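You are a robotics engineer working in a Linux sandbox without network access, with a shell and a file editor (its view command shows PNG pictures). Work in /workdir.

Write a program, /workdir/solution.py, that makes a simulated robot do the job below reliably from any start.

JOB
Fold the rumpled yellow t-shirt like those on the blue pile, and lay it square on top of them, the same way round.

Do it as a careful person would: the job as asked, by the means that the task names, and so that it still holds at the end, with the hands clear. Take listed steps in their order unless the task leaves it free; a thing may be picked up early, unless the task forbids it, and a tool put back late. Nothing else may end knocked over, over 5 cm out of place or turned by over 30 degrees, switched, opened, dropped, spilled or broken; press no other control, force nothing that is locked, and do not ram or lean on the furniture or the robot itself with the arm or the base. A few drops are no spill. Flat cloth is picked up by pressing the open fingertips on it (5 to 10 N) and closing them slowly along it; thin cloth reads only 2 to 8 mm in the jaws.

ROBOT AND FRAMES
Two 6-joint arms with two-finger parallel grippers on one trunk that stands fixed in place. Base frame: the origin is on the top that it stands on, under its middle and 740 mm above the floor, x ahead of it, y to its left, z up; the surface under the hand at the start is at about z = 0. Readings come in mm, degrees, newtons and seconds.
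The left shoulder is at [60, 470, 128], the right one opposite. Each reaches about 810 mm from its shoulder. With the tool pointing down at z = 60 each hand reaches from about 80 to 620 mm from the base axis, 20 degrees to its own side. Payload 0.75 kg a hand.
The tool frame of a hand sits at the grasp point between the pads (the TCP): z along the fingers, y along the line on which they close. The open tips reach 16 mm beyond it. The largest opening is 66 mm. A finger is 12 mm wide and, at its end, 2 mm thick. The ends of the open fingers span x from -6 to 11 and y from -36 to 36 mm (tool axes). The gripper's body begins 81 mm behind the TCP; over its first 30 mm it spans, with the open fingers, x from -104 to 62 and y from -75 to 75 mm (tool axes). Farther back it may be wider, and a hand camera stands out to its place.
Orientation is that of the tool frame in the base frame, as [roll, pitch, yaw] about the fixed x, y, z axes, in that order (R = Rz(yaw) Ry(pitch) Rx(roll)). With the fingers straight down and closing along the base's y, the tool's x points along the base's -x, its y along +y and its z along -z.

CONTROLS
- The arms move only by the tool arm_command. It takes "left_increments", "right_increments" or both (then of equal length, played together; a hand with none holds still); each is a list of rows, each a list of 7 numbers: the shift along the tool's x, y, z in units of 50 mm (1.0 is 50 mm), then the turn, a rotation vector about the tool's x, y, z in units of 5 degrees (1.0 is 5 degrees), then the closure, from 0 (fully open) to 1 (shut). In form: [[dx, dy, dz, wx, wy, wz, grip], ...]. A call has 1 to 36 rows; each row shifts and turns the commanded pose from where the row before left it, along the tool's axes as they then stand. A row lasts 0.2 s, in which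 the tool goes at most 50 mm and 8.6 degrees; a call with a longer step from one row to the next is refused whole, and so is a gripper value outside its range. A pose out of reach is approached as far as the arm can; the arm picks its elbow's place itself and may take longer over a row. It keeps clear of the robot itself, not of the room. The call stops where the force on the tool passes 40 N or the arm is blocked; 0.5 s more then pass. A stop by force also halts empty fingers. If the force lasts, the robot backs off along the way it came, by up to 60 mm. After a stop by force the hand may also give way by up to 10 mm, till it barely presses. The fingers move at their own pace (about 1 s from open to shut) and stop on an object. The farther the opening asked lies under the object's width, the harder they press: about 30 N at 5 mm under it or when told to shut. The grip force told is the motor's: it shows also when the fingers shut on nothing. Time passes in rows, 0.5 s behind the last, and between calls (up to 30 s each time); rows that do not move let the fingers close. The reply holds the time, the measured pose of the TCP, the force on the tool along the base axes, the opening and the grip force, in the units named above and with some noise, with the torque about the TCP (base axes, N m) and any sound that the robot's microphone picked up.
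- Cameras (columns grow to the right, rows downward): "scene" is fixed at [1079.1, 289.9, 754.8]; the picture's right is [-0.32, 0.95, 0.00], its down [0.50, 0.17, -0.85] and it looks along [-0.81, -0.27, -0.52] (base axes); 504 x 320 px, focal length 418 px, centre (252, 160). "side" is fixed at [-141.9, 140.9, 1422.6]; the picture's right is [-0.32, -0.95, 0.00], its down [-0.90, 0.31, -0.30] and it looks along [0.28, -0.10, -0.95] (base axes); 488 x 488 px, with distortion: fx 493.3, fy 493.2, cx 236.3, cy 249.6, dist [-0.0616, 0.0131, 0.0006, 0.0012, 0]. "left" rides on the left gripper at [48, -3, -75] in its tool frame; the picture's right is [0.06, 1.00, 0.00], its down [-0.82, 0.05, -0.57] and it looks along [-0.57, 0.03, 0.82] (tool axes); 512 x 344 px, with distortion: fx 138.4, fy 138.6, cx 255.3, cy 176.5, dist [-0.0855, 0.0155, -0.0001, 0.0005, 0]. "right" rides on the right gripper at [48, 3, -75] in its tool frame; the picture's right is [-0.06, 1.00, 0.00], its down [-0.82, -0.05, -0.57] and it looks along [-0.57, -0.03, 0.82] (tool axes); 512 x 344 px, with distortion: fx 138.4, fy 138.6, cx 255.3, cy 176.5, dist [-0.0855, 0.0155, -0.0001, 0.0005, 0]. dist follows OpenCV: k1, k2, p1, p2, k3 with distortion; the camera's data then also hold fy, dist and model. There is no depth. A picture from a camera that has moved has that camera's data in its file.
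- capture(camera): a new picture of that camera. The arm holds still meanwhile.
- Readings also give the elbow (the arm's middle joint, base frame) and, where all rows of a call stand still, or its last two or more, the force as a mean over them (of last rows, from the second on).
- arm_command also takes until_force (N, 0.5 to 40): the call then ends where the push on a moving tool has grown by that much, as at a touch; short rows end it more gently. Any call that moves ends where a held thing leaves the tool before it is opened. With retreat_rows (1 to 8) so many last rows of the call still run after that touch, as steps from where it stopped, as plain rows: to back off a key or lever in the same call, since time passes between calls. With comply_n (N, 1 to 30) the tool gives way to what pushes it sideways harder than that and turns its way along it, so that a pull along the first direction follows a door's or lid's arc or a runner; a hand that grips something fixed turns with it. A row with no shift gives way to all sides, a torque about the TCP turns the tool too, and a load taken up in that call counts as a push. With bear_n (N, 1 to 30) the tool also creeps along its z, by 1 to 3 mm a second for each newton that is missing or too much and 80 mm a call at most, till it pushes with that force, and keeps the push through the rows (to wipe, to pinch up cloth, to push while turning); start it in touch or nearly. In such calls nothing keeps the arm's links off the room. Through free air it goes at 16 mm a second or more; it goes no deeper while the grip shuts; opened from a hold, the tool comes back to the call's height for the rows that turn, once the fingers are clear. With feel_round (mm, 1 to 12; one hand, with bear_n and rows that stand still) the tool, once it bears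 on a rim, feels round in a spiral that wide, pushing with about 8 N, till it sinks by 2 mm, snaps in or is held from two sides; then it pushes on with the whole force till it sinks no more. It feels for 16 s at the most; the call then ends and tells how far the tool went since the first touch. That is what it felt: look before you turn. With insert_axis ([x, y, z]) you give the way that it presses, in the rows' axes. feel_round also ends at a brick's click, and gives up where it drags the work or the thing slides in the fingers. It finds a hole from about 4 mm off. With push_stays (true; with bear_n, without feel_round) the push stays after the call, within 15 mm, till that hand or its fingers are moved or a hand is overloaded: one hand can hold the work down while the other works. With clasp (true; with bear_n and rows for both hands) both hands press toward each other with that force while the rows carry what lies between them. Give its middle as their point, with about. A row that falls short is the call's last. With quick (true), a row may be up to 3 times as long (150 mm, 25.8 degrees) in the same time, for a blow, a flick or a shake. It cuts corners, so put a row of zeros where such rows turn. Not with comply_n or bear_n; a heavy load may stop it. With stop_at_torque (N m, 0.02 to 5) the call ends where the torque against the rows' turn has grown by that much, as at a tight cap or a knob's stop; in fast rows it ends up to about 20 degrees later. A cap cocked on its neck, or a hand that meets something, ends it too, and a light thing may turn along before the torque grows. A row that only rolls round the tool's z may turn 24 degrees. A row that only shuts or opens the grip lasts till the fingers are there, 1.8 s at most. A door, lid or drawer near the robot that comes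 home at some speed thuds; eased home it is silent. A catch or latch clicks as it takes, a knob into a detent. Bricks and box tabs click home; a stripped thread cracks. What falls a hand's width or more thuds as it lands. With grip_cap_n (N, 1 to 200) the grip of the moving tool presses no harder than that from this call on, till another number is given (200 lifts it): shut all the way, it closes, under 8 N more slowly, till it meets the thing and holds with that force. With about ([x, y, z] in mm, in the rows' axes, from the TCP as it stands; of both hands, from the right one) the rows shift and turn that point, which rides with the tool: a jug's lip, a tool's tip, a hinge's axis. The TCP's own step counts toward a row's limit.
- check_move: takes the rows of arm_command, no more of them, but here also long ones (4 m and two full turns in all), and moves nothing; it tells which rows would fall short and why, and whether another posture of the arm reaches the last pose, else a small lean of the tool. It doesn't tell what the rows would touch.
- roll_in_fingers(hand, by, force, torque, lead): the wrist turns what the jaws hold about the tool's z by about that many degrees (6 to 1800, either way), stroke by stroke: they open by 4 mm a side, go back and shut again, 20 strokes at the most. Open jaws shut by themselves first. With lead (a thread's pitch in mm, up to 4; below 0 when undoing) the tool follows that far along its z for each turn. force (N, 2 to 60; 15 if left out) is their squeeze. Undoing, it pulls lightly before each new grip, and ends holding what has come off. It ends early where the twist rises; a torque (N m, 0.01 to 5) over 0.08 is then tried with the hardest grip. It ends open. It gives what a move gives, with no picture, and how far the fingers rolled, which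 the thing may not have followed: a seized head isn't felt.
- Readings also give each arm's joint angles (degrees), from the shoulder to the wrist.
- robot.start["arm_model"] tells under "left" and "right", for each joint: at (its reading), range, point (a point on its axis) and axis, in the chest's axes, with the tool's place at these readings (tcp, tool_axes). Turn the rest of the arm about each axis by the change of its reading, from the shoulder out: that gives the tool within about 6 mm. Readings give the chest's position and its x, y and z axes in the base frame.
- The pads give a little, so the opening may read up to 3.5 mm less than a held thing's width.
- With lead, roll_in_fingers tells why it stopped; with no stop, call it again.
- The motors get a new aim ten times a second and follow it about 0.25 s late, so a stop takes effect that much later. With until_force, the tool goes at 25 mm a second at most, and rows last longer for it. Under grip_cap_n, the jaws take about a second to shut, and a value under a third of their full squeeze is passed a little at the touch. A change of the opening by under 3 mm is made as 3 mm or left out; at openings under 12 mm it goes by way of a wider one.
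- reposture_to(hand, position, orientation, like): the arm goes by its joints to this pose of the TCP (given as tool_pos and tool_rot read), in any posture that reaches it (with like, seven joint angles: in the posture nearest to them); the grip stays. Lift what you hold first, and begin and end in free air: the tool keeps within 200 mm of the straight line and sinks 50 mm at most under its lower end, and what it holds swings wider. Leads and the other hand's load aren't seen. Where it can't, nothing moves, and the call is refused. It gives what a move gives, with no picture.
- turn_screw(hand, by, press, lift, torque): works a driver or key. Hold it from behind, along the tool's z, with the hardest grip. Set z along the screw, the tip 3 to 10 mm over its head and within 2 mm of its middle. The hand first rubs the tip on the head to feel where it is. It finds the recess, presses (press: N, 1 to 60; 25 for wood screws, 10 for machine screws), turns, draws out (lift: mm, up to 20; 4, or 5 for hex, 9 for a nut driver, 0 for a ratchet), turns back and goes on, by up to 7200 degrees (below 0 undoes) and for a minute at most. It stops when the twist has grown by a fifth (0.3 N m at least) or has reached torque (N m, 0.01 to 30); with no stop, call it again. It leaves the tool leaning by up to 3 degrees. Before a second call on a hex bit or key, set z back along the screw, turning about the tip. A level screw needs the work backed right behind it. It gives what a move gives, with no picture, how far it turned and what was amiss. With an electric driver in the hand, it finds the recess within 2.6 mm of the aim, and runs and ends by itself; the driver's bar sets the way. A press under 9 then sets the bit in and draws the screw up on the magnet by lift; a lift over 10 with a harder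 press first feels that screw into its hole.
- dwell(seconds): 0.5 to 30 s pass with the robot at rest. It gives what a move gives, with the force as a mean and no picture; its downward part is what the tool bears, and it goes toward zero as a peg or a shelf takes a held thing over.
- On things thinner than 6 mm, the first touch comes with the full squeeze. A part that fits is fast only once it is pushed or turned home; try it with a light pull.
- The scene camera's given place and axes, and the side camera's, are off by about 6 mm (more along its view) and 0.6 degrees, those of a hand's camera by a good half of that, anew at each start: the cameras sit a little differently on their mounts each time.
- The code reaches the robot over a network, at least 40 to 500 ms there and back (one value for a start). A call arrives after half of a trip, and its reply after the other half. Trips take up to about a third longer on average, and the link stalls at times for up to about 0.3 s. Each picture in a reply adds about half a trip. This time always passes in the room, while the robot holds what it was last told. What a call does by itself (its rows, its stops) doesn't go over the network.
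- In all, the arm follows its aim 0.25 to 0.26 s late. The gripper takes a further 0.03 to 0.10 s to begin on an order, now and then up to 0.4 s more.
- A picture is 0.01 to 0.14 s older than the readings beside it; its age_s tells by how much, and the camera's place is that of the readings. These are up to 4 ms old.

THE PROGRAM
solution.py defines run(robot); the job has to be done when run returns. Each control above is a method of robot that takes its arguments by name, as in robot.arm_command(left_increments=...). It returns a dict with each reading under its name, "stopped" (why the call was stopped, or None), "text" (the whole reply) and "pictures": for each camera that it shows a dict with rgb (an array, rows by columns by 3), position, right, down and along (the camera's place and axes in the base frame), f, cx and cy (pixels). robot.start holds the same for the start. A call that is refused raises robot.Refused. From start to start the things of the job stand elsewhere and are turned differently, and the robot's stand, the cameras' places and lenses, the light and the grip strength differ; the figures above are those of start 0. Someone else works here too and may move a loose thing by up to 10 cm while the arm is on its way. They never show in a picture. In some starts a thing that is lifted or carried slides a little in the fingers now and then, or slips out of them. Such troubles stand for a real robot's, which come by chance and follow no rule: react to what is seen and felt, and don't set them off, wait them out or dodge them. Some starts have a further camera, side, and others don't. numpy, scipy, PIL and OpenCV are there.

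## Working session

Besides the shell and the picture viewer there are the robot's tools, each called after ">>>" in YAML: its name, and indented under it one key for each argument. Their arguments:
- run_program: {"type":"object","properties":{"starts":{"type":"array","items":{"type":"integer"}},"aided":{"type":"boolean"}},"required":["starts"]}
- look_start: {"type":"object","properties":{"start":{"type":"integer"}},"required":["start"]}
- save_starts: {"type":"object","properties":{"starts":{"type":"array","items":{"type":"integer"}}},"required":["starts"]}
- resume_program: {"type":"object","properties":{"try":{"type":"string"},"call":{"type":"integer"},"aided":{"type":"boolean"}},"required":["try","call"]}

Start 0 reads:
t: 0.0
left_tool_pos: [394.7, 468.5, 201.8]
left_tool_rot: [179.9, -1.1, 179.3]
left_wrist_force: [0.0, -0.4, 0.8]
left_torque: [0.0, 0.03, -0.03]
left_gripper_width: 66.0
left_grip_force: 0.0
left_joint angles: [0.3, -3.7, 0.0, 99.4, -0.1, 85.5, -0.4]
left_elbow: [100.0, 469.8, 431.0]
right_tool_pos: [321.7, -492.0, 350.9]
right_tool_rot: [180.0, -1.0, 179.9]
right_wrist_force: [-0.2, -0.1, -0.6]
right_torque: [0.03, 0.01, 0.03]
right_gripper_width: 66.0
right_grip_force: 0.0
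right_joint angles: [-4.7, -13.1, 0.0, 80.1, -0.1, 114.0, -4.7]
right_elbow: [49.8, -468.9, 434.0]
chest position: [0.1, -0.0, 128.0]
chest axes: [[1.0, 0.0, 0.0], [0.0, 1.0, 0.0], [0.0, 0.0, 1.0]]
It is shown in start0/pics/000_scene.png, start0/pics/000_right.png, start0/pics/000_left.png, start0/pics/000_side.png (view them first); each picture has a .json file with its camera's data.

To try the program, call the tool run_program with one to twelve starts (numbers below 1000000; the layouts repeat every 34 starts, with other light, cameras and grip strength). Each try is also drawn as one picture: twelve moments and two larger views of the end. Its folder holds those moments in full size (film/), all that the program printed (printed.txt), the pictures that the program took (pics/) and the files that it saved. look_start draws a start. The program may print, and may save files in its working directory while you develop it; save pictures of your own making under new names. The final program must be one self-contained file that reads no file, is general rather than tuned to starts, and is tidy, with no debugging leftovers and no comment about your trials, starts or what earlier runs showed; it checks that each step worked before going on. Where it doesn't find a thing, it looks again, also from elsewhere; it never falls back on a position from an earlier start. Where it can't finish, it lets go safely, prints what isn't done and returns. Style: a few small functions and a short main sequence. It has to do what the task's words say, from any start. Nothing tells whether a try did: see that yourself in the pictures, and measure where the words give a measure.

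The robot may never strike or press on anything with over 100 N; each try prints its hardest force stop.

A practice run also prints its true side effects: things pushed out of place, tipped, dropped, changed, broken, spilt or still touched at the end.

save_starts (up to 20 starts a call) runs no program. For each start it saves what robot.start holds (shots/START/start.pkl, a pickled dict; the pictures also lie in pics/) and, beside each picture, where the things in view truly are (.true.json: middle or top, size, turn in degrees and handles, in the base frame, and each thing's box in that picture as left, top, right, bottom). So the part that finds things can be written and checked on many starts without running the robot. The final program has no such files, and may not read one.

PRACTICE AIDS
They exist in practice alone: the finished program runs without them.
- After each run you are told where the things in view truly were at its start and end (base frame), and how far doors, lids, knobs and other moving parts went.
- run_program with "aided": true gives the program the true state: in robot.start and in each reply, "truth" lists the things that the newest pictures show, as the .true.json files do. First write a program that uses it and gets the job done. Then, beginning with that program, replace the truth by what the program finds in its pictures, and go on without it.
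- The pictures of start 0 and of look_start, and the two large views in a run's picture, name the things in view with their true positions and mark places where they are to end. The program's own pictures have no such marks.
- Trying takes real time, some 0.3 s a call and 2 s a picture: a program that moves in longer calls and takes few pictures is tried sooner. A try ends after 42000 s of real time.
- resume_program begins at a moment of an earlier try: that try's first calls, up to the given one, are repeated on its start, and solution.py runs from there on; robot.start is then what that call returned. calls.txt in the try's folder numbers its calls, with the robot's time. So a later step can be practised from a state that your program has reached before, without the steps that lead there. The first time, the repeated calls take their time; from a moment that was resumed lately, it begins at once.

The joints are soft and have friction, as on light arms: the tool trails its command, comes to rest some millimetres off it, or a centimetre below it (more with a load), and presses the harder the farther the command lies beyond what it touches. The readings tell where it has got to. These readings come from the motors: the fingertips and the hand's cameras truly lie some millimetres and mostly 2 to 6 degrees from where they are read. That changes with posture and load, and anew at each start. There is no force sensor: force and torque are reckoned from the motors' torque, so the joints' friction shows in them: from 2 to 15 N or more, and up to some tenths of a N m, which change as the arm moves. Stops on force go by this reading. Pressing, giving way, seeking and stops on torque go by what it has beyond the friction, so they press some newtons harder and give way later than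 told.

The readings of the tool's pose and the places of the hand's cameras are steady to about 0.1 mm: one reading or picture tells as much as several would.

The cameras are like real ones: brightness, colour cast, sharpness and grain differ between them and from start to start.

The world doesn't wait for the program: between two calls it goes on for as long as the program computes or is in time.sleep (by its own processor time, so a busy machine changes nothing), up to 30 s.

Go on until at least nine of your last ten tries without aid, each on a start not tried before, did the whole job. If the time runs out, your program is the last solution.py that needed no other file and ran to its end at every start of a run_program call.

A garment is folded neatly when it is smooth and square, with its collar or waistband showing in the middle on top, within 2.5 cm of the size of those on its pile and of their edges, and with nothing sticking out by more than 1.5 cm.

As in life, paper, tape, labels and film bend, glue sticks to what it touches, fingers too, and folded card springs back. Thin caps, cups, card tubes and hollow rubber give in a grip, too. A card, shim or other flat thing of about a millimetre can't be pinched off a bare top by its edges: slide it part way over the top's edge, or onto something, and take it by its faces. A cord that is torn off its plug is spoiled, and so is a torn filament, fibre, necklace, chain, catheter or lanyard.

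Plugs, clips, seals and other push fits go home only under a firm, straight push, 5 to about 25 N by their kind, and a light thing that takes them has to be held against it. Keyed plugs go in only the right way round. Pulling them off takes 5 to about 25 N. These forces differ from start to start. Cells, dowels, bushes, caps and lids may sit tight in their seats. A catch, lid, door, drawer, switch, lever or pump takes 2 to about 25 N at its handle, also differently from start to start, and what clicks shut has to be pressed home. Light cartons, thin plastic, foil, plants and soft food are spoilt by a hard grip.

```bash
cd /workdir; ls -laR . | head -50; cat start0/pics/*.json; nproc; free -g; python3 -c "import cv2,numpy,scipy;print(cv2.__version__,numpy.__version__,scipy.__version__)"; pip list 2>/dev/null
```

```text
.:
total 16
drwxr-xr-x  4 agent agent 4096 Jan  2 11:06 .
drwxr-xr-x 22 root  root  4096 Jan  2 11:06 ..
drwxr-xr-x  2 agent agent 4096 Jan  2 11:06 pics
drwxr-xr-x  3 agent agent 4096 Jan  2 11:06 start0

./pics:
total 8
drwxr-xr-x 2 agent agent 4096 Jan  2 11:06 .
drwxr-xr-x 4 agent agent 4096 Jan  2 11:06 ..

./start0:
total 12
drwxr-xr-x 3 agent agent 4096 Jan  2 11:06 .
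drwxr-xr-x 4 agent agent 4096 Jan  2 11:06 ..
drwxr-xr-x 2 agent agent 4096 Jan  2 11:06 pics

./start0/pics:
total 1100
drwxr-xr-x 2 agent agent   4096 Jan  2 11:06 .
drwxr-xr-x 3 agent agent   4096 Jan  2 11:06 ..
-rw-r--r-- 1 agent agent    273 Jan  1  1970 000_left.json
-rw-r--r-- 1 agent agent 235209 Jan  1  1970 000_left.png
-rw-r--r-- 1 agent agent    273 Jan  1  1970 000_right.json
-rw-r--r-- 1 agent agent 248008 Jan  1  1970 000_right.png
-rw-r--r-- 1 agent agent    196 Jan  1  1970 000_scene.json
-rw-r--r-- 1 agent agent 240211 Jan  1  1970 000_scene.png
-rw-r--r-- 1 agent agent    276 Jan  1  1970 000_side.json
-rw-r--r-- 1 agent agent 372470 Jan  1  1970 000_side.png
{"position": [348.7, 466.6, 277.2], "right": [-0.048, 0.9988, 0.0016], "down": [0.8276, 0.0388, 0.5599], "along": [0.5591, 0.0282, -0.8286], "f": 138.4, "cx": 255.3, "cy": 176.5, "fy": 138.6, "dist": [-0.0855, 0.0155, -0.0001, 0.0005, 0], "model": "radial", "age_s": 0.041}{"position": [275.5, -489.7, 426.9], "right": [0.0614, 0.9981, -0.0015], "down": [0.8263, -0.05, 0.5611], "along": [0.56, -0.0357, -0.8277], "f": 138.4, "cx": 255.3, "cy": 176.5, "fy": 138.6, "dist": [-0.0855, 0.0155, -0.0001, 0.0005, 0], "model": "radial", "age_s": 0.032}{"position": [1079.1, 289.9, 754.8], "right": [-0.3167, 0.9485, 0.0], "down": [0.4956, 0.1655, -0.8527], "along": [-0.8088, -0.2701, -0.5225], "f": 418.4, "cx": 252.0, "cy": 160.0, "age_s": 0.102}{"position": [-141.9, 140.9, 1422.6], "right": [-0.3205, -0.9473, 0.0], "down": [-0.9035, 0.3057, -0.3004], "along": [0.2846, -0.0963, -0.9538], "f": 493.3, "cx": 236.3, "cy": 249.6, "fy": 493.2, "dist": [-0.0616, 0.0131, 0.0006, 0.0012, 0], "model": "radial", "age_s": 0.123}2
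               total        used        free      shared  buff/cache   available
Mem:               3           0           3           0           0           3
Swap:              0           0           0
4.12.0 2.3.5 1.16.1
```

View /workdir/start0/pics/000_scene.png

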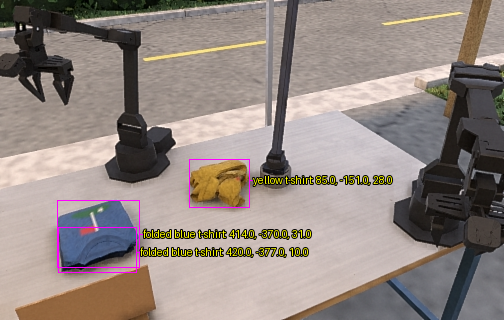

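View /workdir/start0/pics/000_side.png

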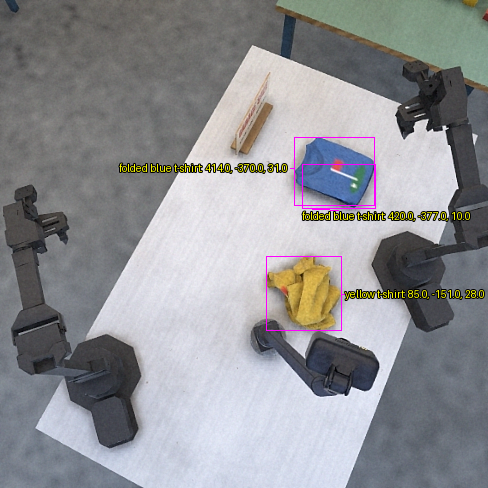

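View /workdir/start0/pics/000_left.png

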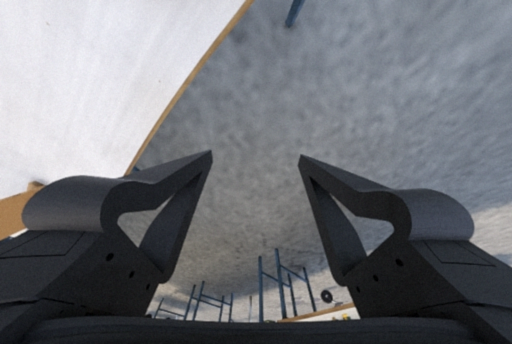

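View /workdir/start0/pics/000_right.png

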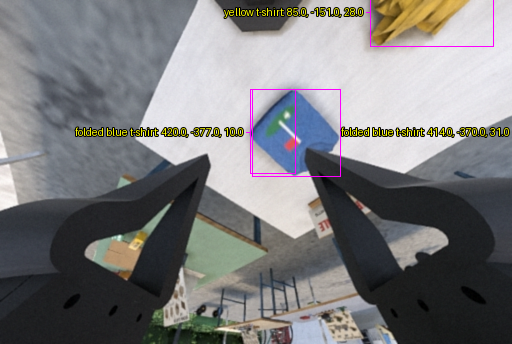

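>>> save_starts:
  starts: [0,1,2,3,4,5,6,7,8,9,10,11,12,13,14,15,16,17,18,19]

```text
shots/0: start.pkl, pics/000_scene.true.json, pics/000_right.true.json, pics/000_left.true.json, pics/000_side.true.json
shots/1: start.pkl, pics/000_scene.true.json, pics/000_right.true.json, pics/000_left.true.json, pics/000_side.true.json
shots/2: start.pkl, pics/000_scene.true.json, pics/000_right.true.json, pics/000_left.true.json, pics/000_side.true.json
shots/3: start.pkl, pics/000_scene.true.json, pics/000_right.true.json, pics/000_left.true.json, pics/000_side.true.json
shots/4: start.pkl, pics/000_scene.true.json, pics/000_right.true.json, pics/000_left.true.json, pics/000_side.true.json
shots/5: start.pkl, pics/000_scene.true.json, pics/000_right.true.json, pics/000_left.true.json, pics/000_side.true.json
shots/6: start.pkl, pics/000_scene.true.json, pics/000_right.true.json, pics/000_left.true.json, pics/000_side.true.json
shots/7: start.pkl, pics/000_scene.true.json, pics/000_right.true.json, pics/000_left.true.json, pics/000_side.true.json
shots/8: start.pkl, pics/000_scene.true.json, pics/000_right.true.json, pics/000_left.true.json, pics/000_side.true.json
shots/9: start.pkl, pics/000_scene.true.json, pics/000_right.true.json, pics/000_left.true.json, pics/000_side.true.json
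shots/10: start.pkl, pics/000_scene.true.json, pics/000_right.true.json, pics/000_left.true.json, pics/000_side.true.json
shots/11: start.pkl, pics/000_scene.true.json, pics/000_right.true.json, pics/000_left.true.json, pics/000_side.true.json
shots/12: start.pkl, pics/000_scene.true.json, pics/000_right.true.json, pics/000_left.true.json, pics/000_side.true.json
shots/13: start.pkl, pics/000_scene.true.json, pics/000_right.true.json, pics/000_left.true.json, pics/000_side.true.json
shots/14: start.pkl, pics/000_scene.true.json, pics/000_right.true.json, pics/000_left.true.json, pics/000_side.true.json
shots/15: start.pkl, pics/000_scene.true.json, pics/000_right.true.json, pics/000_left.true.json, pics/000_side.true.json
shots/16: start.pkl, pics/000_scene.true.json, pics/000_right.true.json, pics/000_left.true.json, pics/000_side.true.json
shots/17: start.pkl, pics/000_scene.true.json, pics/000_right.true.json, pics/000_left.true.json, pics/000_side.true.json
shots/18: start.pkl, pics/000_scene.true.json, pics/000_right.true.json, pics/000_left.true.json, pics/000_side.true.json
shots/19: start.pkl, pics/000_scene.true.json, pics/000_right.true.json, pics/000_left.true.json, pics/000_side.true.json
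```

```bash
cd /workdir; ls shots shots/0 shots/0/pics; cat shots/0/pics/*.true.json; python3 -c "
import pickle
d=pickle.load(open('shots/0/start.pkl','rb'))
for k,v in d.items():
    if k!='pictures': print(k,':',v)
for k,v in d['pictures'].items(): print(k,{a:(b if a!='rgb' else b.shape) for a,b in v.items()})
"; which gcc g++ cc clang; python3 --version; python3 -c "import numba" ; python3 -c "import matplotlib"; python3 -c "import torch"; python3 -c "import mujoco"; python3 -c "import sklearn"; python3 -c "import skimage"
```

```text
shots:
0
1
10
11
12
13
14
15
16
17
18
19
2
3
4
5
6
7
8
9

shots/0:
pics
start.pkl

shots/0/pics:
000_left.json
000_left.png
000_left.true.json
000_right.json
000_right.png
000_right.true.json
000_scene.json
000_scene.png
000_scene.true.json
000_side.json
000_side.png
000_side.true.json
{"time_s": 0.0, "things": [{"name": "yellow t-shirt", "centre": [85.0, -151.0, 28.0], "corners": [[182.0, -70.0, 7.0], [-1.0, -102.0, 38.0], [-26.0, -196.0, 13.0], [177.0, -216.0, 11.0]], "top_z": 73.0, "own_corners": [[40.0, -199.0, 2.0], [131.0, -213.0, 2.0], [169.0, -199.0, 1.0], [-8.0, -152.0, 1.0]], "lies_open": 0.2, "neck": [149.0, -72.0, 2.0]}, {"name": "folded blue t-shirt", "centre": [414.0, -370.0, 31.0], "size": [189.0, 229.0, 21.0], "yaw": -44.0, "tilt": 0, "foot_top_z": [21.0, 42.0]}, {"name": "folded blue t-shirt", "centre": [420.0, -377.0, 10.0], "size": [189.0, 229.0, 21.0], "yaw": -46.0, "tilt": 0, "foot_top_z": [-2.0, 22.0]}]}{"time_s": 0.0, "things": [{"name": "yellow t-shirt", "centre": [85.0, -151.0, 28.0], "corners": [[182.0, -70.0, 7.0], [-1.0, -102.0, 38.0], [-26.0, -196.0, 13.0], [177.0, -216.0, 11.0]], "top_z": 73.0, "own_corners": [[40.0, -199.0, 2.0], [131.0, -213.0, 2.0], [169.0, -199.0, 1.0], [-8.0, -152.0, 1.0]], "lies_open":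 0.2, "neck": [149.0, -72.0, 2.0], "box": [370, -22, 493, 46]}, {"name": "folded blue t-shirt", "centre": [414.0, -370.0, 31.0], "size": [189.0, 229.0, 21.0], "yaw": -44.0, "tilt": 0, "foot_top_z": [21.0, 42.0], "box": [252, 89, 340, 176]}, {"name": "folded blue t-shirt", "centre": [420.0, -377.0, 10.0], "size": [189.0, 229.0, 21.0], "yaw": -46.0, "tilt": 0, "foot_top_z": [-2.0, 22.0], "box": [250, 89, 295, 173]}]}{"time_s": 0.0, "things": [{"name": "yellow t-shirt", "centre": [85.0, -151.0, 28.0], "corners": [[182.0, -70.0, 7.0], [-1.0, -102.0, 38.0], [-26.0, -196.0, 13.0], [177.0, -216.0, 11.0]], "top_z": 73.0, "own_corners": [[40.0, -199.0, 2.0], [131.0, -213.0, 2.0], [169.0, -199.0, 1.0], [-8.0, -152.0, 1.0]], "lies_open": 0.2, "neck": [149.0, -72.0, 2.0], "box": [189, 159, 249, 207]}, {"name": "folded blue t-shirt", "centre": [414.0, -370.0, 31.0], "size": [189.0, 229.0, 21.0], "yaw": -44.0, "tilt": 0, "foot_top_z": [21.0, 42.0], "box": [57, 200, 139, 267]}, {"name": "folded blue t-shirt", "centre": [420.0, -377.0, 10.0], "size": [189.0, 229.0, 21.0], "yaw": -46.0, "tilt": 0, "foot_top_z": [-2.0, 22.0], "box": [58, 227, 136, 272]}]}{"time_s": 0.0, "things": [{"name": "yellow t-shirt", "centre": [85.0, -151.0, 28.0], "corners": [[182.0, -70.0, 7.0], [-1.0, -102.0, 38.0], [-26.0, -196.0, 13.0], [177.0, -216.0, 11.0]], "top_z": 73.0, "own_corners": [[40.0, -199.0, 2.0], [131.0, -213.0, 2.0], [169.0, -199.0, 1.0], [-8.0, -152.0, 1.0]], "lies_open": 0.2, "neck": [149.0, -72.0, 2.0], "box": [266, 256, 341, 330]}, {"name": "folded blue t-shirt", "centre": [414.0, -370.0, 31.0], "size": [189.0, 229.0, 21.0], "yaw": -44.0, "tilt": 0, "foot_top_z": [21.0, 42.0], "box": [294, 137, 374, 205]}, {"name": "folded blue t-shirt", "centre": [420.0, -377.0, 10.0], "size": [189.0, 229.0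, 21.0], "yaw": -46.0, "tilt": 0, "foot_top_z": [-2.0, 22.0], "box": [302, 164, 375, 208]}]}stopped : None
text : t: 0.0
left_tool_pos: [394.7, 468.5, 201.8]
left_tool_rot: [179.9, -1.1, 179.3]
left_wrist_force: [0.0, -0.4, 0.8]
left_torque: [0.0, 0.03, -0.03]
left_gripper_width: 66.0
left_grip_force: 0.0
left_joint angles: [0.3, -3.7, 0.0, 99.4, -0.1, 85.5, -0.4]
left_elbow: [100.0, 469.8, 431.0]
right_tool_pos: [321.7, -492.0, 350.9]
right_tool_rot: [180.0, -1.0, 179.9]
right_wrist_force: [-0.2, -0.1, -0.6]
right_torque: [0.03, 0.01, 0.03]
right_gripper_width: 66.0
right_grip_force: 0.0
right_joint angles: [-4.7, -13.1, 0.0, 80.1, -0.1, 114.0, -4.7]
right_elbow: [49.8, -468.9, 434.0]
chest position: [0.1, -0.0, 128.0]
chest axes: [[1.0, 0.0, 0.0], [0.0, 1.0, 0.0], [0.0, 0.0, 1.0]]
t : 0.0
left_tool_pos : [394.7, 468.5, 201.8]
left_tool_rot : [179.9, -1.1, 179.3]
left_wrist_force : [0.0, -0.4, 0.8]
left_torque : [0.0, 0.03, -0.03]
left_gripper_width : 66.0
left_grip_force : 0.0
left_joint angles : [0.3, -3.7, 0.0, 99.4, -0.1, 85.5, -0.4]
left_elbow : [100.0, 469.8, 431.0]
right_tool_pos : [321.7, -492.0, 350.9]
right_tool_rot : [180.0, -1.0, 179.9]
right_wrist_force : [-0.2, -0.1, -0.6]
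right_torque : [0.03, 0.01, 0.03]
right_gripper_width : 66.0
right_grip_force : 0.0
right_joint angles : [-4.7, -13.1, 0.0, 80.1, -0.1, 114.0, -4.7]
right_elbow : [49.8, -468.9, 434.0]
chest position : [0.1, -0.0, 128.0]
chest axes : [[1.0, 0.0, 0.0], [0.0, 1.0, 0.0], [0.0, 0.0, 1.0]]
arm_model : {'left': {'at': [0.32, -3.7, 0.0, 99.39, -0.1, 85.47, -0.39], 'range': [[-175.0, 175.0], [-104.0, 70.0], [0.0, 0.0], [2.0, 178.0], [-175.0, 175.0], [-105.0, 126.0], [-175.0, 175.0]], 'point': [[60.0, 470.0, -48.0], [60.0, 470.0, 0.0], [60.0, 470.0, 0.0], [100.1, 469.8, 303.3], [299.1, 468.7, 283.4], [398.6, 468.1, 273.5], [396.5, 468.3, 168.8]], 'axis': [[0.0, 0.0, -1.0], [0.0055, 1.0, 0.0], [0.0, 0.0, 0.0], [0.0055, 1.0, 0.0], [-0.9951, 0.0055, 0.099], [0.0057, 1.0, 0.0018], [0.0202, -0.0019, 0.9998]], 'slides': [False, False, False, False, False, False, False], 'tcp': [394.6, 468.5, 73.8], 'tool_axes': [[-0.9997, 0.0118, 0.0194], [0.0118, 0.9999, 0.0017], [-0.0194, 0.0019, -0.9998]]}, 'right': {'at': [-4.72, -13.08, 0.0, 80.1, -0.07, 114.05, -4.7], 'range': [[-175.0, 175.0], [-104.0, 70.0], [0.0, 0.0], [2.0, 178.0], [-175.0, 175.0], [-105.0, 126.0], [-175.0, 175.0]], 'point': [[60.0, -470.0, -48.0], [60.0, -470.0, 0.0], [60.0, -470.0, 0.0], [50.1, -469.2, 305.7], [233.6, -484.4, 383.8], [325.4, -491.9, 422.8], [323.4, -491.9, 318.1]], 'axis': [[0.0, 0.0, 1.0], [0.0824, 0.9966, 0.0], [0.0, 0.0, 0.0], [0.0824, 0.9966, 0.0], [0.9175, -0.0758, 0.3904], [0.0828, 0.9966, -0.0011], [-0.0187, 0.0005, -0.9998]], 'slides': [False, False, False, False, False, False, False], 'tcp': [321.7, -491.8, 223.1], 'tool_axes': [[-0.9998, 0.0016, 0.0179], [0.0016, 1.0, 0.0005], [-0.0179, 0.0005, -0.9998]]}}
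scene {'position': array([1079.1,  289.9,  754.8]), 'right': array([-0.3167,  0.9485,  0.    ]), 'down': array([ 0.4956,  0.1655, -0.8527]), 'along': array([-0.8088, -0.2701, -0.5225]), 'f': 418.4, 'cx': 252.0, 'cy': 160.0, 'age_s': 0.102, 'rgb': (320, 504, 3)}
right {'position': array([ 275.5, -489.7,  426.9]), 'right': array([ 0.0614,  0.9981, -0.0015]), 'down': array([ 0.8263, -0.05  ,  0.5611]), 'along': array([ 0.56  , -0.0357, -0.8277]), 'f': 138.4, 'cx': 255.3, 'cy': 176.5, 'fy': 138.6, 'dist': array([-0.0855,  0.0155, -0.0001,  0.0005,  0.    ]), 'model': 'radial', 'age_s': 0.032, 'rgb': (344, 512, 3)}
left {'position': array([348.7, 466.6, 277.2]), 'right': array([-0.048 ,  0.9988,  0.0016]), 'down': array([0.8276, 0.0388, 0.5599]), 'along': array([ 0.5591,  0.0282, -0.8286]), 'f': 138.4, 'cx': 255.3, 'cy': 176.5, 'fy': 138.6, 'dist': array([-0.0855,  0.0155, -0.0001,  0.0005,  0.    ]), 'model': 'radial', 'age_s': 0.041, 'rgb': (344, 512, 3)}
side {'position': array([-141.9,  140.9, 1422.6]), 'right': array([-0.3205, -0.9473,  0.    ]), 'down': array([-0.9035,  0.3057, -0.3004]), 'along': array([ 0.2846, -0.0963, -0.9538]), 'f': 493.3, 'cx': 236.3, 'cy': 249.6, 'fy': 493.2, 'dist': array([-0.0616,  0.0131,  0.0006,  0.0012,  0.    ]), 'model': 'radial', 'age_s': 0.123, 'rgb': (488, 488, 3)}
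Python 3.13.15which: no gcc in (/usr/local/sbin:/usr/local/bin:/usr/sbin:/usr/bin:/sbin:/bin)
which: no g++ in (/usr/local/sbin:/usr/local/bin:/usr/sbin:/usr/bin:/sbin:/bin)
which: no cc in (/usr/local/sbin:/usr/local/bin:/usr/sbin:/usr/bin:/sbin:/bin)
which: no clang in (/usr/local/sbin:/usr/local/bin:/usr/sbin:/usr/bin:/sbin:/bin)
Traceback (most recent call last):
  File "<string>", line 1, in <module>
    import numba
ModuleNotFoundError: No module named 'numba'
Traceback (most recent call last):
  File "<string>", line 1, in <module>
    import matplotlib
ModuleNotFoundError: No module named 'matplotlib'
Traceback (most recent call last):
  File "<string>", line 1, in <module>
    import torch
ModuleNotFoundError: No module named 'torch'
Traceback (most recent call last):
  File "<string>", line 1, in <module>
    import sklearn
ModuleNotFoundError: No module named 'sklearn'
Traceback (most recent call last):
  File "<string>", line 1, in <module>
    import skimage
ModuleNotFoundError: No module named 'skimage'
```

>>> save_starts:
  starts: [20,21,22,23,24,25,26,27,28,29,30,31,32,33]

```text
shots/20: start.pkl, pics/000_scene.true.json, pics/000_right.true.json, pics/000_left.true.json, pics/000_side.true.json
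shots/21: start.pkl, pics/000_scene.true.json, pics/000_right.true.json, pics/000_left.true.json, pics/000_side.true.json
shots/22: start.pkl, pics/000_scene.true.json, pics/000_right.true.json, pics/000_left.true.json, pics/000_side.true.json
shots/23: start.pkl, pics/000_scene.true.json, pics/000_right.true.json, pics/000_left.true.json, pics/000_side.true.json
shots/24: start.pkl, pics/000_scene.true.json, pics/000_right.true.json, pics/000_left.true.json, pics/000_side.true.json
shots/25: start.pkl, pics/000_scene.true.json, pics/000_right.true.json, pics/000_left.true.json, pics/000_side.true.json
shots/26: start.pkl, pics/000_scene.true.json, pics/000_right.true.json, pics/000_left.true.json, pics/000_side.true.json
shots/27: start.pkl, pics/000_scene.true.json, pics/000_right.true.json, pics/000_left.true.json, pics/000_side.true.json
shots/28: start.pkl, pics/000_scene.true.json, pics/000_right.true.json, pics/000_left.true.json, pics/000_side.true.json
shots/29: start.pkl, pics/000_scene.true.json, pics/000_right.true.json, pics/000_left.true.json, pics/000_side.true.json
shots/30: start.pkl, pics/000_scene.true.json, pics/000_right.true.json, pics/000_left.true.json, pics/000_side.true.json
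shots/31: start.pkl, pics/000_scene.true.json, pics/000_right.true.json, pics/000_left.true.json, pics/000_side.true.json
shots/32: start.pkl, pics/000_scene.true.json, pics/000_right.true.json, pics/000_left.true.json, pics/000_side.true.json
shots/33: start.pkl, pics/000_scene.true.json, pics/000_right.true.json, pics/000_left.true.json, pics/000_side.true.json
```

```bash
cd /workdir; mkdir -p tools view; cat > tools/mont.py <<'E'
import cv2,numpy as np
def mont(ims,cols,scale=1.0,labels=None):
    h=max(i.shape[0] for i in ims);w=max(i.shape[1] for i in ims)
    rows=(len(ims)+cols-1)//cols
    out=np.zeros((rows*h,cols*w,3),np.uint8)
    for k,i in enumerate(ims):
        i=i.copy()
        if i.ndim==2:i=np.dstack([i]*3)
        if labels: cv2.putText(i,str(labels[k]),(4,18),0,0.6,(0,0,0),3);cv2.putText(i,str(labels[k]),(4,18),0,0.6,(255,255,255),1)
        out[k//cols*h:k//cols*h+i.shape[0],k%cols*w:k%cols*w+i.shape[1]]=i
    if scale!=1: out=cv2.resize(out,None,fx=scale,fy=scale,interpolation=cv2.INTER_AREA if scale<1 else cv2.INTER_CUBIC)
    return out
E
python3 -c "
import pickle,json,sys,cv2,numpy as np
sys.path.insert(0,'tools')
from mont import mont
S=[]
for s in range(34):
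    d=pickle.load(open(f'shots/{s}/start.pkl','rb'))
    t=json.load(open(f'shots/{s}/pics/000_scene.true.json'))
    sc=d['pictures']['scene']
    print(s,list(d['pictures']),sc['position'],sc['rgb'].shape,sc['f'],d['arm_model']['left']['point'][1],d['left_tool_pos'],d['right_tool_pos'])
    for x in t['things']: print('    ',x['name'],x.get('centre'),x.get('size'),x.get('yaw'),x.get('lies_open'),x.get('top_z'))
    S.append(sc['rgb'][...,::-1])
for k in range(3): cv2.imwrite(f'view/sc{k}.png',mont(S[k*12:k*12+12],3,labels=list(range(k*12,k*12+12))))
"
```

```text
0 ['scene', 'right', 'left', 'side'] [1079.1  289.9  754.8] (320, 504, 3) 418.4 [60.0, 470.0, 0.0] [394.7, 468.5, 201.8] [321.7, -492.0, 350.9]
     yellow t-shirt [85.0, -151.0, 28.0] None None 0.2 73.0
     folded blue t-shirt [414.0, -370.0, 31.0] [189.0, 229.0, 21.0] -44.0 None None
     folded blue t-shirt [420.0, -377.0, 10.0] [189.0, 229.0, 21.0] -46.0 None None
1 ['scene', 'right', 'left', 'side'] [917.  249.  885.9] (320, 504, 3) 405.8 [60.0, 470.0, 0.0] [395.7, 471.3, 265.6] [347.0, -438.1, 271.8]
     yellow t-shirt [166.0, -180.0, 28.0] None None 0.2 73.0
     folded blue t-shirt [485.0, -441.0, 31.0] [189.0, 229.0, 21.0] -44.0 None None
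     folded blue t-shirt [491.0, -448.0, 10.0] [189.0, 229.0, 21.0] -46.0 None None
2 ['scene', 'right', 'left', 'side'] [909.7  -9.9 934. ] (320, 504, 3) 375.4 [60.0, 470.0, 0.0] [395.4, 468.4, 262.0] [350.7, -446.3, 268.9]
     yellow t-shirt [143.0, -123.0, 28.0] None None 0.2 73.0
     folded blue t-shirt [485.0, -441.0, 31.0] [189.0, 229.0, 21.0] -44.0 None None
     folded blue t-shirt [491.0, -448.0, 10.0] [189.0, 229.0, 21.0] -46.0 None None
3 ['scene', 'right', 'left', 'side'] [-404.8 -408.8  722.8] (320, 504, 3) 439.6 [60.0, 470.0, 0.0] [395.4, 470.1, 259.4] [308.5, -373.3, 267.1]
     yellow t-shirt [141.0, -199.0, 28.0] None None 0.21 73.0
     folded blue t-shirt [119.0, 205.0, 31.0] [189.0, 229.0, 21.0] 91.0 None None
4 ['scene', 'right', 'left', 'side'] [-137.8  109.4  879. ] (320, 504, 3) 434.9 [60.0, 470.0, 0.0] [294.6, 298.0, 335.3] [394.3, -469.7, 201.7]
     yellow t-shirt [273.0, 103.0, 28.0] None None 0.2 73.0
     folded blue t-shirt [512.0, 414.0, 31.0] [189.0, 229.0, 21.0] 46.0 None None
     folded blue t-shirt [518.0, 420.0, 10.0] [189.0, 229.0, 21.0] 44.0 None None
5 ['scene', 'right', 'left', 'side'] [1383.8 -267.2  788.5] (320, 504, 3) 439.6 [60.0, 470.0, 0.0] [394.3, 471.5, 201.9] [280.2, -366.9, 345.4]
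     yellow t-shirt [156.0, -196.0, 28.0] None None 0.2 73.0
     folded blue t-shirt [485.0, -441.0, 31.0] [189.0, 229.0, 21.0] -44.0 None None
     folded blue t-shirt [491.0, -447.0, 10.0] [189.0, 229.0, 21.0] -46.0 None None
6 ['scene', 'right', 'left', 'side'] [-254.8 -246.3  888.7] (320, 504, 3) 383.3 [60.0, 470.0, 0.0] [393.5, 469.7, 201.3] [320.6, -496.1, 346.2]
     yellow t-shirt [201.0, -123.0, 28.0] None None 0.2 73.0
     folded blue t-shirt [485.0, -441.0, 31.0] [189.0, 229.0, 21.0] -44.0 None None
     folded blue t-shirt [491.0, -447.0, 10.0] [189.0, 229.0, 21.0] -46.0 None None
7 ['scene', 'right', 'left', 'side'] [ 903.3 -435.5  759.2] (320, 504, 3) 439.6 [60.0, 470.0, 0.0] [297.3, 391.0, 279.4] [394.9, -469.6, 202.3]
     yellow t-shirt [284.0, 148.0, 28.0] None None 0.21 73.0
     folded blue t-shirt [512.0, 414.0, 31.0] [189.0, 229.0, 21.0] 46.0 None None
     folded blue t-shirt [518.0, 420.0, 10.0] [189.0, 229.0, 21.0] 44.0 None None
     sale sign [332.0, 658.0, 71.0] [240.0, 60.0, 142.0] 45.0 None None
8 ['scene', 'right', 'left', 'side'] [-239.6  412.3  620.2] (320, 504, 3) 439.6 [60.0, 470.0, 0.0] [281.0, 311.1, 351.7] [393.9, -470.3, 201.5]
     yellow t-shirt [236.0, 33.0, 28.0] None None 0.2 73.0
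     folded blue t-shirt [512.0, 414.0, 31.0] [189.0, 229.0, 21.0] 46.0 None None
     folded blue t-shirt [518.0, 420.0, 10.0] [189.0, 229.0, 21.0] 44.0 None None
9 ['scene', 'right', 'left', 'side'] [878.1 810.9 996.5] (320, 504, 3) 439.6 [60.0, 470.0, 0.0] [396.6, 471.7, 295.8] [267.2, -358.3, 301.7]
     yellow t-shirt [180.0, -195.0, 28.0] None None 0.21 73.0
     folded blue t-shirt [485.0, -441.0, 31.0] [189.0, 229.0, 21.0] -44.0 None None
     folded blue t-shirt [491.0, -448.0, 10.0] [189.0, 229.0, 21.0] -46.0 None None
10 ['scene', 'right', 'left', 'side'] [-219.1 -200.9  835.1] (320, 504, 3) 434.3 [60.0, 470.0, 0.0] [395.9, 472.1, 274.4] [266.0, -365.3, 281.2]
     yellow t-shirt [163.0, -165.0, 28.0] None None 0.2 73.0
     folded blue t-shirt [485.0, -441.0, 31.0] [189.0, 229.0, 21.0] -44.0 None None
     folded blue t-shirt [491.0, -448.0, 10.0] [189.0, 229.0, 21.0] -46.0 None None
11 ['scene', 'right', 'left', 'side'] [1065.8  590.7 1053.2] (320, 504, 3) 439.6 [60.0, 470.0, 0.0] [366.9, 432.4, 255.2] [394.2, -470.3, 202.2]
     yellow t-shirt [278.0, 112.0, 28.0] None None 0.2 73.0
     folded blue t-shirt [512.0, 414.0, 31.0] [189.0, 229.0, 21.0] 46.0 None None
     folded blue t-shirt [518.0, 420.0, 10.0] [189.0, 229.0, 21.0] 44.0 None None
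     sale sign [332.0, 658.0, 71.0] [240.0, 60.0, 142.0] 45.0 None None
12 ['scene', 'right', 'left', 'side'] [-137.2 -395.6  890.2] (320, 504, 3) 439.6 [60.0, 470.0, 0.0] [393.9, 468.4, 201.5] [290.7, -360.5, 318.2]
     yellow t-shirt [222.0, -189.0, 28.0] None None 0.2 73.0
     folded blue t-shirt [219.0, 205.0, 31.0] [189.0, 229.0, 21.0] 91.0 None None
     folded blue t-shirt [220.0, 213.0, 10.0] [189.0, 229.0, 21.0] 89.0 None None
13 ['scene', 'right', 'left', 'side'] [1442.3  123.3  918.9] (320, 504, 3) 439.6 [60.0, 470.0, 0.0] [393.9, 468.3, 201.7] [333.7, -497.6, 341.3]
     yellow t-shirt [167.0, -79.0, 28.0] None None 0.2 73.0
     folded blue t-shirt [415.0, -370.0, 31.0] [189.0, 229.0, 21.0] -44.0 None None
     folded blue t-shirt [420.0, -377.0, 10.0] [189.0, 229.0, 21.0] -46.0 None None
14 ['scene', 'right', 'left', 'side'] [1196.4  183.9 1114.5] (320, 504, 3) 439.6 [60.0, 470.0, 0.0] [332.8, 431.8, 272.3] [394.9, -469.6, 201.9]
     yellow t-shirt [230.0, 131.0, 28.0] None None 0.21 73.0
     folded blue t-shirt [512.0, 414.0, 31.0] [189.0, 229.0, 21.0] 46.0 None None
     folded blue t-shirt [518.0, 420.0, 10.0] [189.0, 229.0, 21.0] 44.0 None None
     sale sign [332.0, 658.0, 71.0] [240.0, 60.0, 142.0] 45.0 None None
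15 ['scene', 'right', 'left', 'side'] [ 880.  -504.3  644.7] (320, 504, 3) 439.6 [60.0, 470.0, 0.0] [395.6, 469.6, 281.0] [303.5, -381.4, 288.4]
     yellow t-shirt [279.0, -155.0, 28.0] None None 0.21 73.0
     folded blue t-shirt [521.0, -476.0, 31.0] [189.0, 229.0, 21.0] -44.0 None None
     folded blue t-shirt [526.0, -483.0, 10.0] [189.0, 229.0, 21.0] -46.0 None None
16 ['scene', 'right', 'left', 'side'] [ 854.5 -238.5  863.7] (320, 504, 3) 439.6 [60.0, 470.0, 0.0] [267.9, 322.3, 322.3] [394.5, -469.5, 201.6]
     yellow t-shirt [270.0, 119.0, 28.0] None None 0.2 73.0
     folded blue t-shirt [512.0, 414.0, 31.0] [189.0, 229.0, 21.0] 46.0 None None
     folded blue t-shirt [518.0, 420.0, 10.0] [189.0, 229.0, 21.0] 44.0 None None
     sale sign [332.0, 658.0, 71.0] [240.0, 60.0, 142.0] 45.0 None None
17 ['scene', 'right', 'left', 'side'] [897.5  79.9 836.3] (320, 504, 3) 439.6 [60.0, 470.0, 0.0] [331.8, 254.5, 258.2] [395.2, -468.6, 251.8]
     yellow t-shirt [202.0, 60.0, 28.0] None None 0.2 73.0
     folded blue t-shirt [441.0, 344.0, 31.0] [189.0, 229.0, 21.0] 46.0 None None
     folded blue t-shirt [448.0, 349.0, 10.0] [189.0, 229.0, 21.0] 44.0 None None
     sale sign [262.0, 587.0, 71.0] [240.0, 60.0, 142.0] 45.0 None None
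18 ['scene', 'right', 'left', 'side'] [1089.3 -187.1  696.6] (320, 504, 3) 394.7 [60.0, 470.0, 0.0] [395.5, 468.9, 262.5] [337.6, -433.8, 268.4]
     yellow t-shirt [203.0, -151.0, 28.0] None None 0.2 73.0
     folded blue t-shirt [485.0, -441.0, 31.0] [189.0, 229.0, 21.0] -44.0 None None
     folded blue t-shirt [491.0, -447.0, 10.0] [189.0, 229.0, 21.0] -46.0 None None
19 ['scene', 'right', 'left', 'side'] [-266.  -367.2  738.5] (320, 504, 3) 403.2 [60.0, 470.0, 0.0] [396.1, 468.8, 298.8] [378.1, -464.1, 305.5]
     yellow t-shirt [183.0, -193.0, 28.0] None None 0.21 73.0
     folded blue t-shirt [485.0, -441.0, 31.0] [189.0, 229.0, 21.0] -44.0 None None
     folded blue t-shirt [491.0, -448.0, 10.0] [189.0, 229.0, 21.0] -46.0 None None
20 ['scene', 'right', 'left', 'side'] [858.6 377.2 698.6] (320, 504, 3) 439.6 [60.0, 470.0, 0.0] [276.9, 314.3, 306.7] [394.0, -470.4, 201.5]
     yellow t-shirt [226.0, 137.0, 28.0] None None 0.21 73.0
     folded blue t-shirt [512.0, 414.0, 31.0] [189.0, 229.0, 21.0] 46.0 None None
     folded blue t-shirt [518.0, 420.0, 10.0] [189.0, 229.0, 21.0] 44.0 None None
     sale sign [332.0, 658.0, 71.0] [240.0, 60.0, 142.0] 45.0 None None
21 ['scene', 'right', 'left', 'side'] [-299.6 -285.3  945.3] (320, 504, 3) 439.6 [60.0, 470.0, 0.0] [395.9, 470.3, 282.1] [395.8, -429.7, 288.2]
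     yellow t-shirt [157.0, -238.0, 28.0] None None 0.2 73.0
22 ['scene', 'right', 'left', 'side'] [816.7 153.1 882. ] (320, 504, 3) 426.5 [60.0, 470.0, 0.0] [287.9, 304.7, 349.9] [394.6, -468.7, 202.5]
     yellow t-shirt [184.0, 76.0, 28.0] None None 0.21 73.0
     folded blue t-shirt [512.0, 414.0, 31.0] [189.0, 229.0, 21.0] 46.0 None None
     folded blue t-shirt [518.0, 420.0, 10.0] [189.0, 229.0, 21.0] 44.0 None None
23 ['scene', 'right', 'left', 'side'] [1079.6  143.8  673.8] (320, 504, 3) 404.1 [60.0, 470.0, 0.0] [278.8, 395.0, 333.2] [394.4, -469.7, 202.1]
     yellow t-shirt [303.0, 97.0, 28.0] None None 0.2 73.0
     folded blue t-shirt [512.0, 414.0, 31.0] [189.0, 229.0, 21.0] 46.0 None None
     sale sign [332.0, 658.0, 71.0] [240.0, 60.0, 142.0] 45.0 None None
     folded blue t-shirt [518.0, 420.0, 10.0] [189.0, 229.0, 21.0] 44.0 None None
24 ['scene', 'right', 'left', 'side'] [ 928.9 -219.9  824.1] (320, 504, 3) 431.5 [60.0, 470.0, 0.0] [291.8, 358.9, 284.3] [394.2, -469.7, 201.8]
     yellow t-shirt [278.0, 99.0, 28.0] None None 0.2 73.0
     folded blue t-shirt [512.0, 414.0, 31.0] [189.0, 229.0, 21.0] 46.0 None None
     folded blue t-shirt [518.0, 420.0, 10.0] [189.0, 229.0, 21.0] 44.0 None None
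     sale sign [332.0, 658.0, 71.0] [240.0, 60.0, 142.0] 45.0 None None
25 ['scene', 'right', 'left', 'side'] [-245.6 -234.4  843.3] (320, 504, 3) 423.2 [60.0, 470.0, 0.0] [395.3, 468.5, 244.1] [279.4, -434.9, 251.8]
     yellow t-shirt [193.0, -96.0, 28.0] None None 0.2 73.0
     folded blue t-shirt [485.0, -441.0, 31.0] [189.0, 229.0, 21.0] -44.0 None None
     folded blue t-shirt [491.0, -448.0, 10.0] [189.0, 229.0, 21.0] -46.0 None None
26 ['scene', 'right', 'left', 'side'] [-228.6 -380.8  892.9] (320, 504, 3) 439.6 [60.0, 470.0, 0.0] [393.8, 468.4, 201.5] [271.4, -388.8, 339.8]
     yellow t-shirt [134.0, -257.0, 28.0] None None 0.2 73.0
     folded blue t-shirt [119.0, 205.0, 31.0] [189.0, 229.0, 21.0] 91.0 None None
     folded blue t-shirt [120.0, 213.0, 10.0] [189.0, 229.0, 21.0] 89.0 None None
27 ['scene', 'right', 'left', 'side'] [849.2 241.7 806.3] (320, 504, 3) 403.9 [60.0, 470.0, 0.0] [393.9, 469.2, 201.9] [252.0, -373.7, 344.3]
     yellow t-shirt [144.0, -204.0, 28.0] None None 0.21 73.0
     folded blue t-shirt [119.0, 205.0, 31.0] [189.0, 229.0, 21.0] 91.0 None None
     folded blue t-shirt [120.0, 213.0, 10.0] [189.0, 229.0, 21.0] 89.0 None None
28 ['scene', 'right', 'left', 'side'] [-465.  -232.3  740.4] (320, 504, 3) 439.6 [60.0, 470.0, 0.0] [394.2, 468.6, 201.7] [296.3, -351.5, 350.2]
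     yellow t-shirt [193.0, -248.0, 28.0] None None 0.2 73.0
     folded blue t-shirt [119.0, 205.0, 31.0] [189.0, 229.0, 21.0] 91.0 None None
     folded blue t-shirt [120.0, 213.0, 10.0] [189.0, 229.0, 21.0] 89.0 None None
29 ['scene', 'right', 'left', 'side'] [-328.5  319.6  656.6] (320, 504, 3) 431.2 [60.0, 470.0, 0.0] [331.8, 419.1, 289.9] [394.8, -469.9, 202.4]
     yellow t-shirt [216.0, 54.0, 28.0] None None 0.21 73.0
     folded blue t-shirt [512.0, 414.0, 31.0] [189.0, 229.0, 21.0] 46.0 None None
     folded blue t-shirt [518.0, 420.0, 10.0] [189.0, 229.0, 21.0] 44.0 None None
     sale sign [332.0, 658.0, 71.0] [240.0, 60.0, 142.0] 45.0 None None
30 ['scene', 'right', 'left', 'side'] [-166.5  348.1  776.3] (320, 504, 3) 439.6 [60.0, 470.0, 0.0] [254.1, 333.2, 347.9] [286.8, -8.8, 228.4]
     yellow t-shirt [201.0, 52.0, 28.0] None None 0.2 73.0
     folded blue t-shirt [512.0, 414.0, 31.0] [189.0, 229.0, 21.0] 46.0 None None
     folded blue t-shirt [518.0, 420.0, 10.0] [189.0, 229.0, 21.0] 44.0 None None
31 ['scene', 'right', 'left', 'side'] [899.6 -39.6 876.6] (320, 504, 3) 405.9 [60.0, 470.0, 0.0] [394.3, 468.2, 201.9] [286.2, -345.9, 352.1]
     yellow t-shirt [181.0, -208.0, 28.0] None None 0.21 73.0
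     folded blue t-shirt [485.0, -441.0, 31.0] [189.0, 229.0, 21.0] -44.0 None None
     folded blue t-shirt [491.0, -448.0, 10.0] [189.0, 229.0, 21.0] -46.0 None None
32 ['scene', 'right', 'left', 'side'] [-174.5  427.4  746.1] (320, 504, 3) 439.6 [60.0, 470.0, 0.0] [371.8, 380.9, 293.0] [286.7, 0.9, 227.6]
     yellow t-shirt [212.0, 45.0, 28.0] None None 0.2 73.0
     folded blue t-shirt [512.0, 414.0, 31.0] [189.0, 229.0, 21.0] 46.0 None None
     folded blue t-shirt [518.0, 420.0, 10.0] [189.0, 229.0, 21.0] 44.0 None None
     sale sign [332.0, 658.0, 71.0] [240.0, 60.0, 142.0] 45.0 None None
33 ['scene', 'right', 'left', 'side'] [877.3  80.1 872.5] (320, 504, 3) 407.3 [60.0, 470.0, 0.0] [247.0, 338.7, 354.9] [394.1, -470.2, 201.7]
     yellow t-shirt [259.0, 135.0, 28.0] None None 0.21 73.0
     folded blue t-shirt [512.0, 414.0, 31.0] [189.0, 229.0, 21.0] 46.0 None None
     folded blue t-shirt [518.0, 420.0, 10.0] [189.0, 229.0, 21.0] 44.0 None None
```

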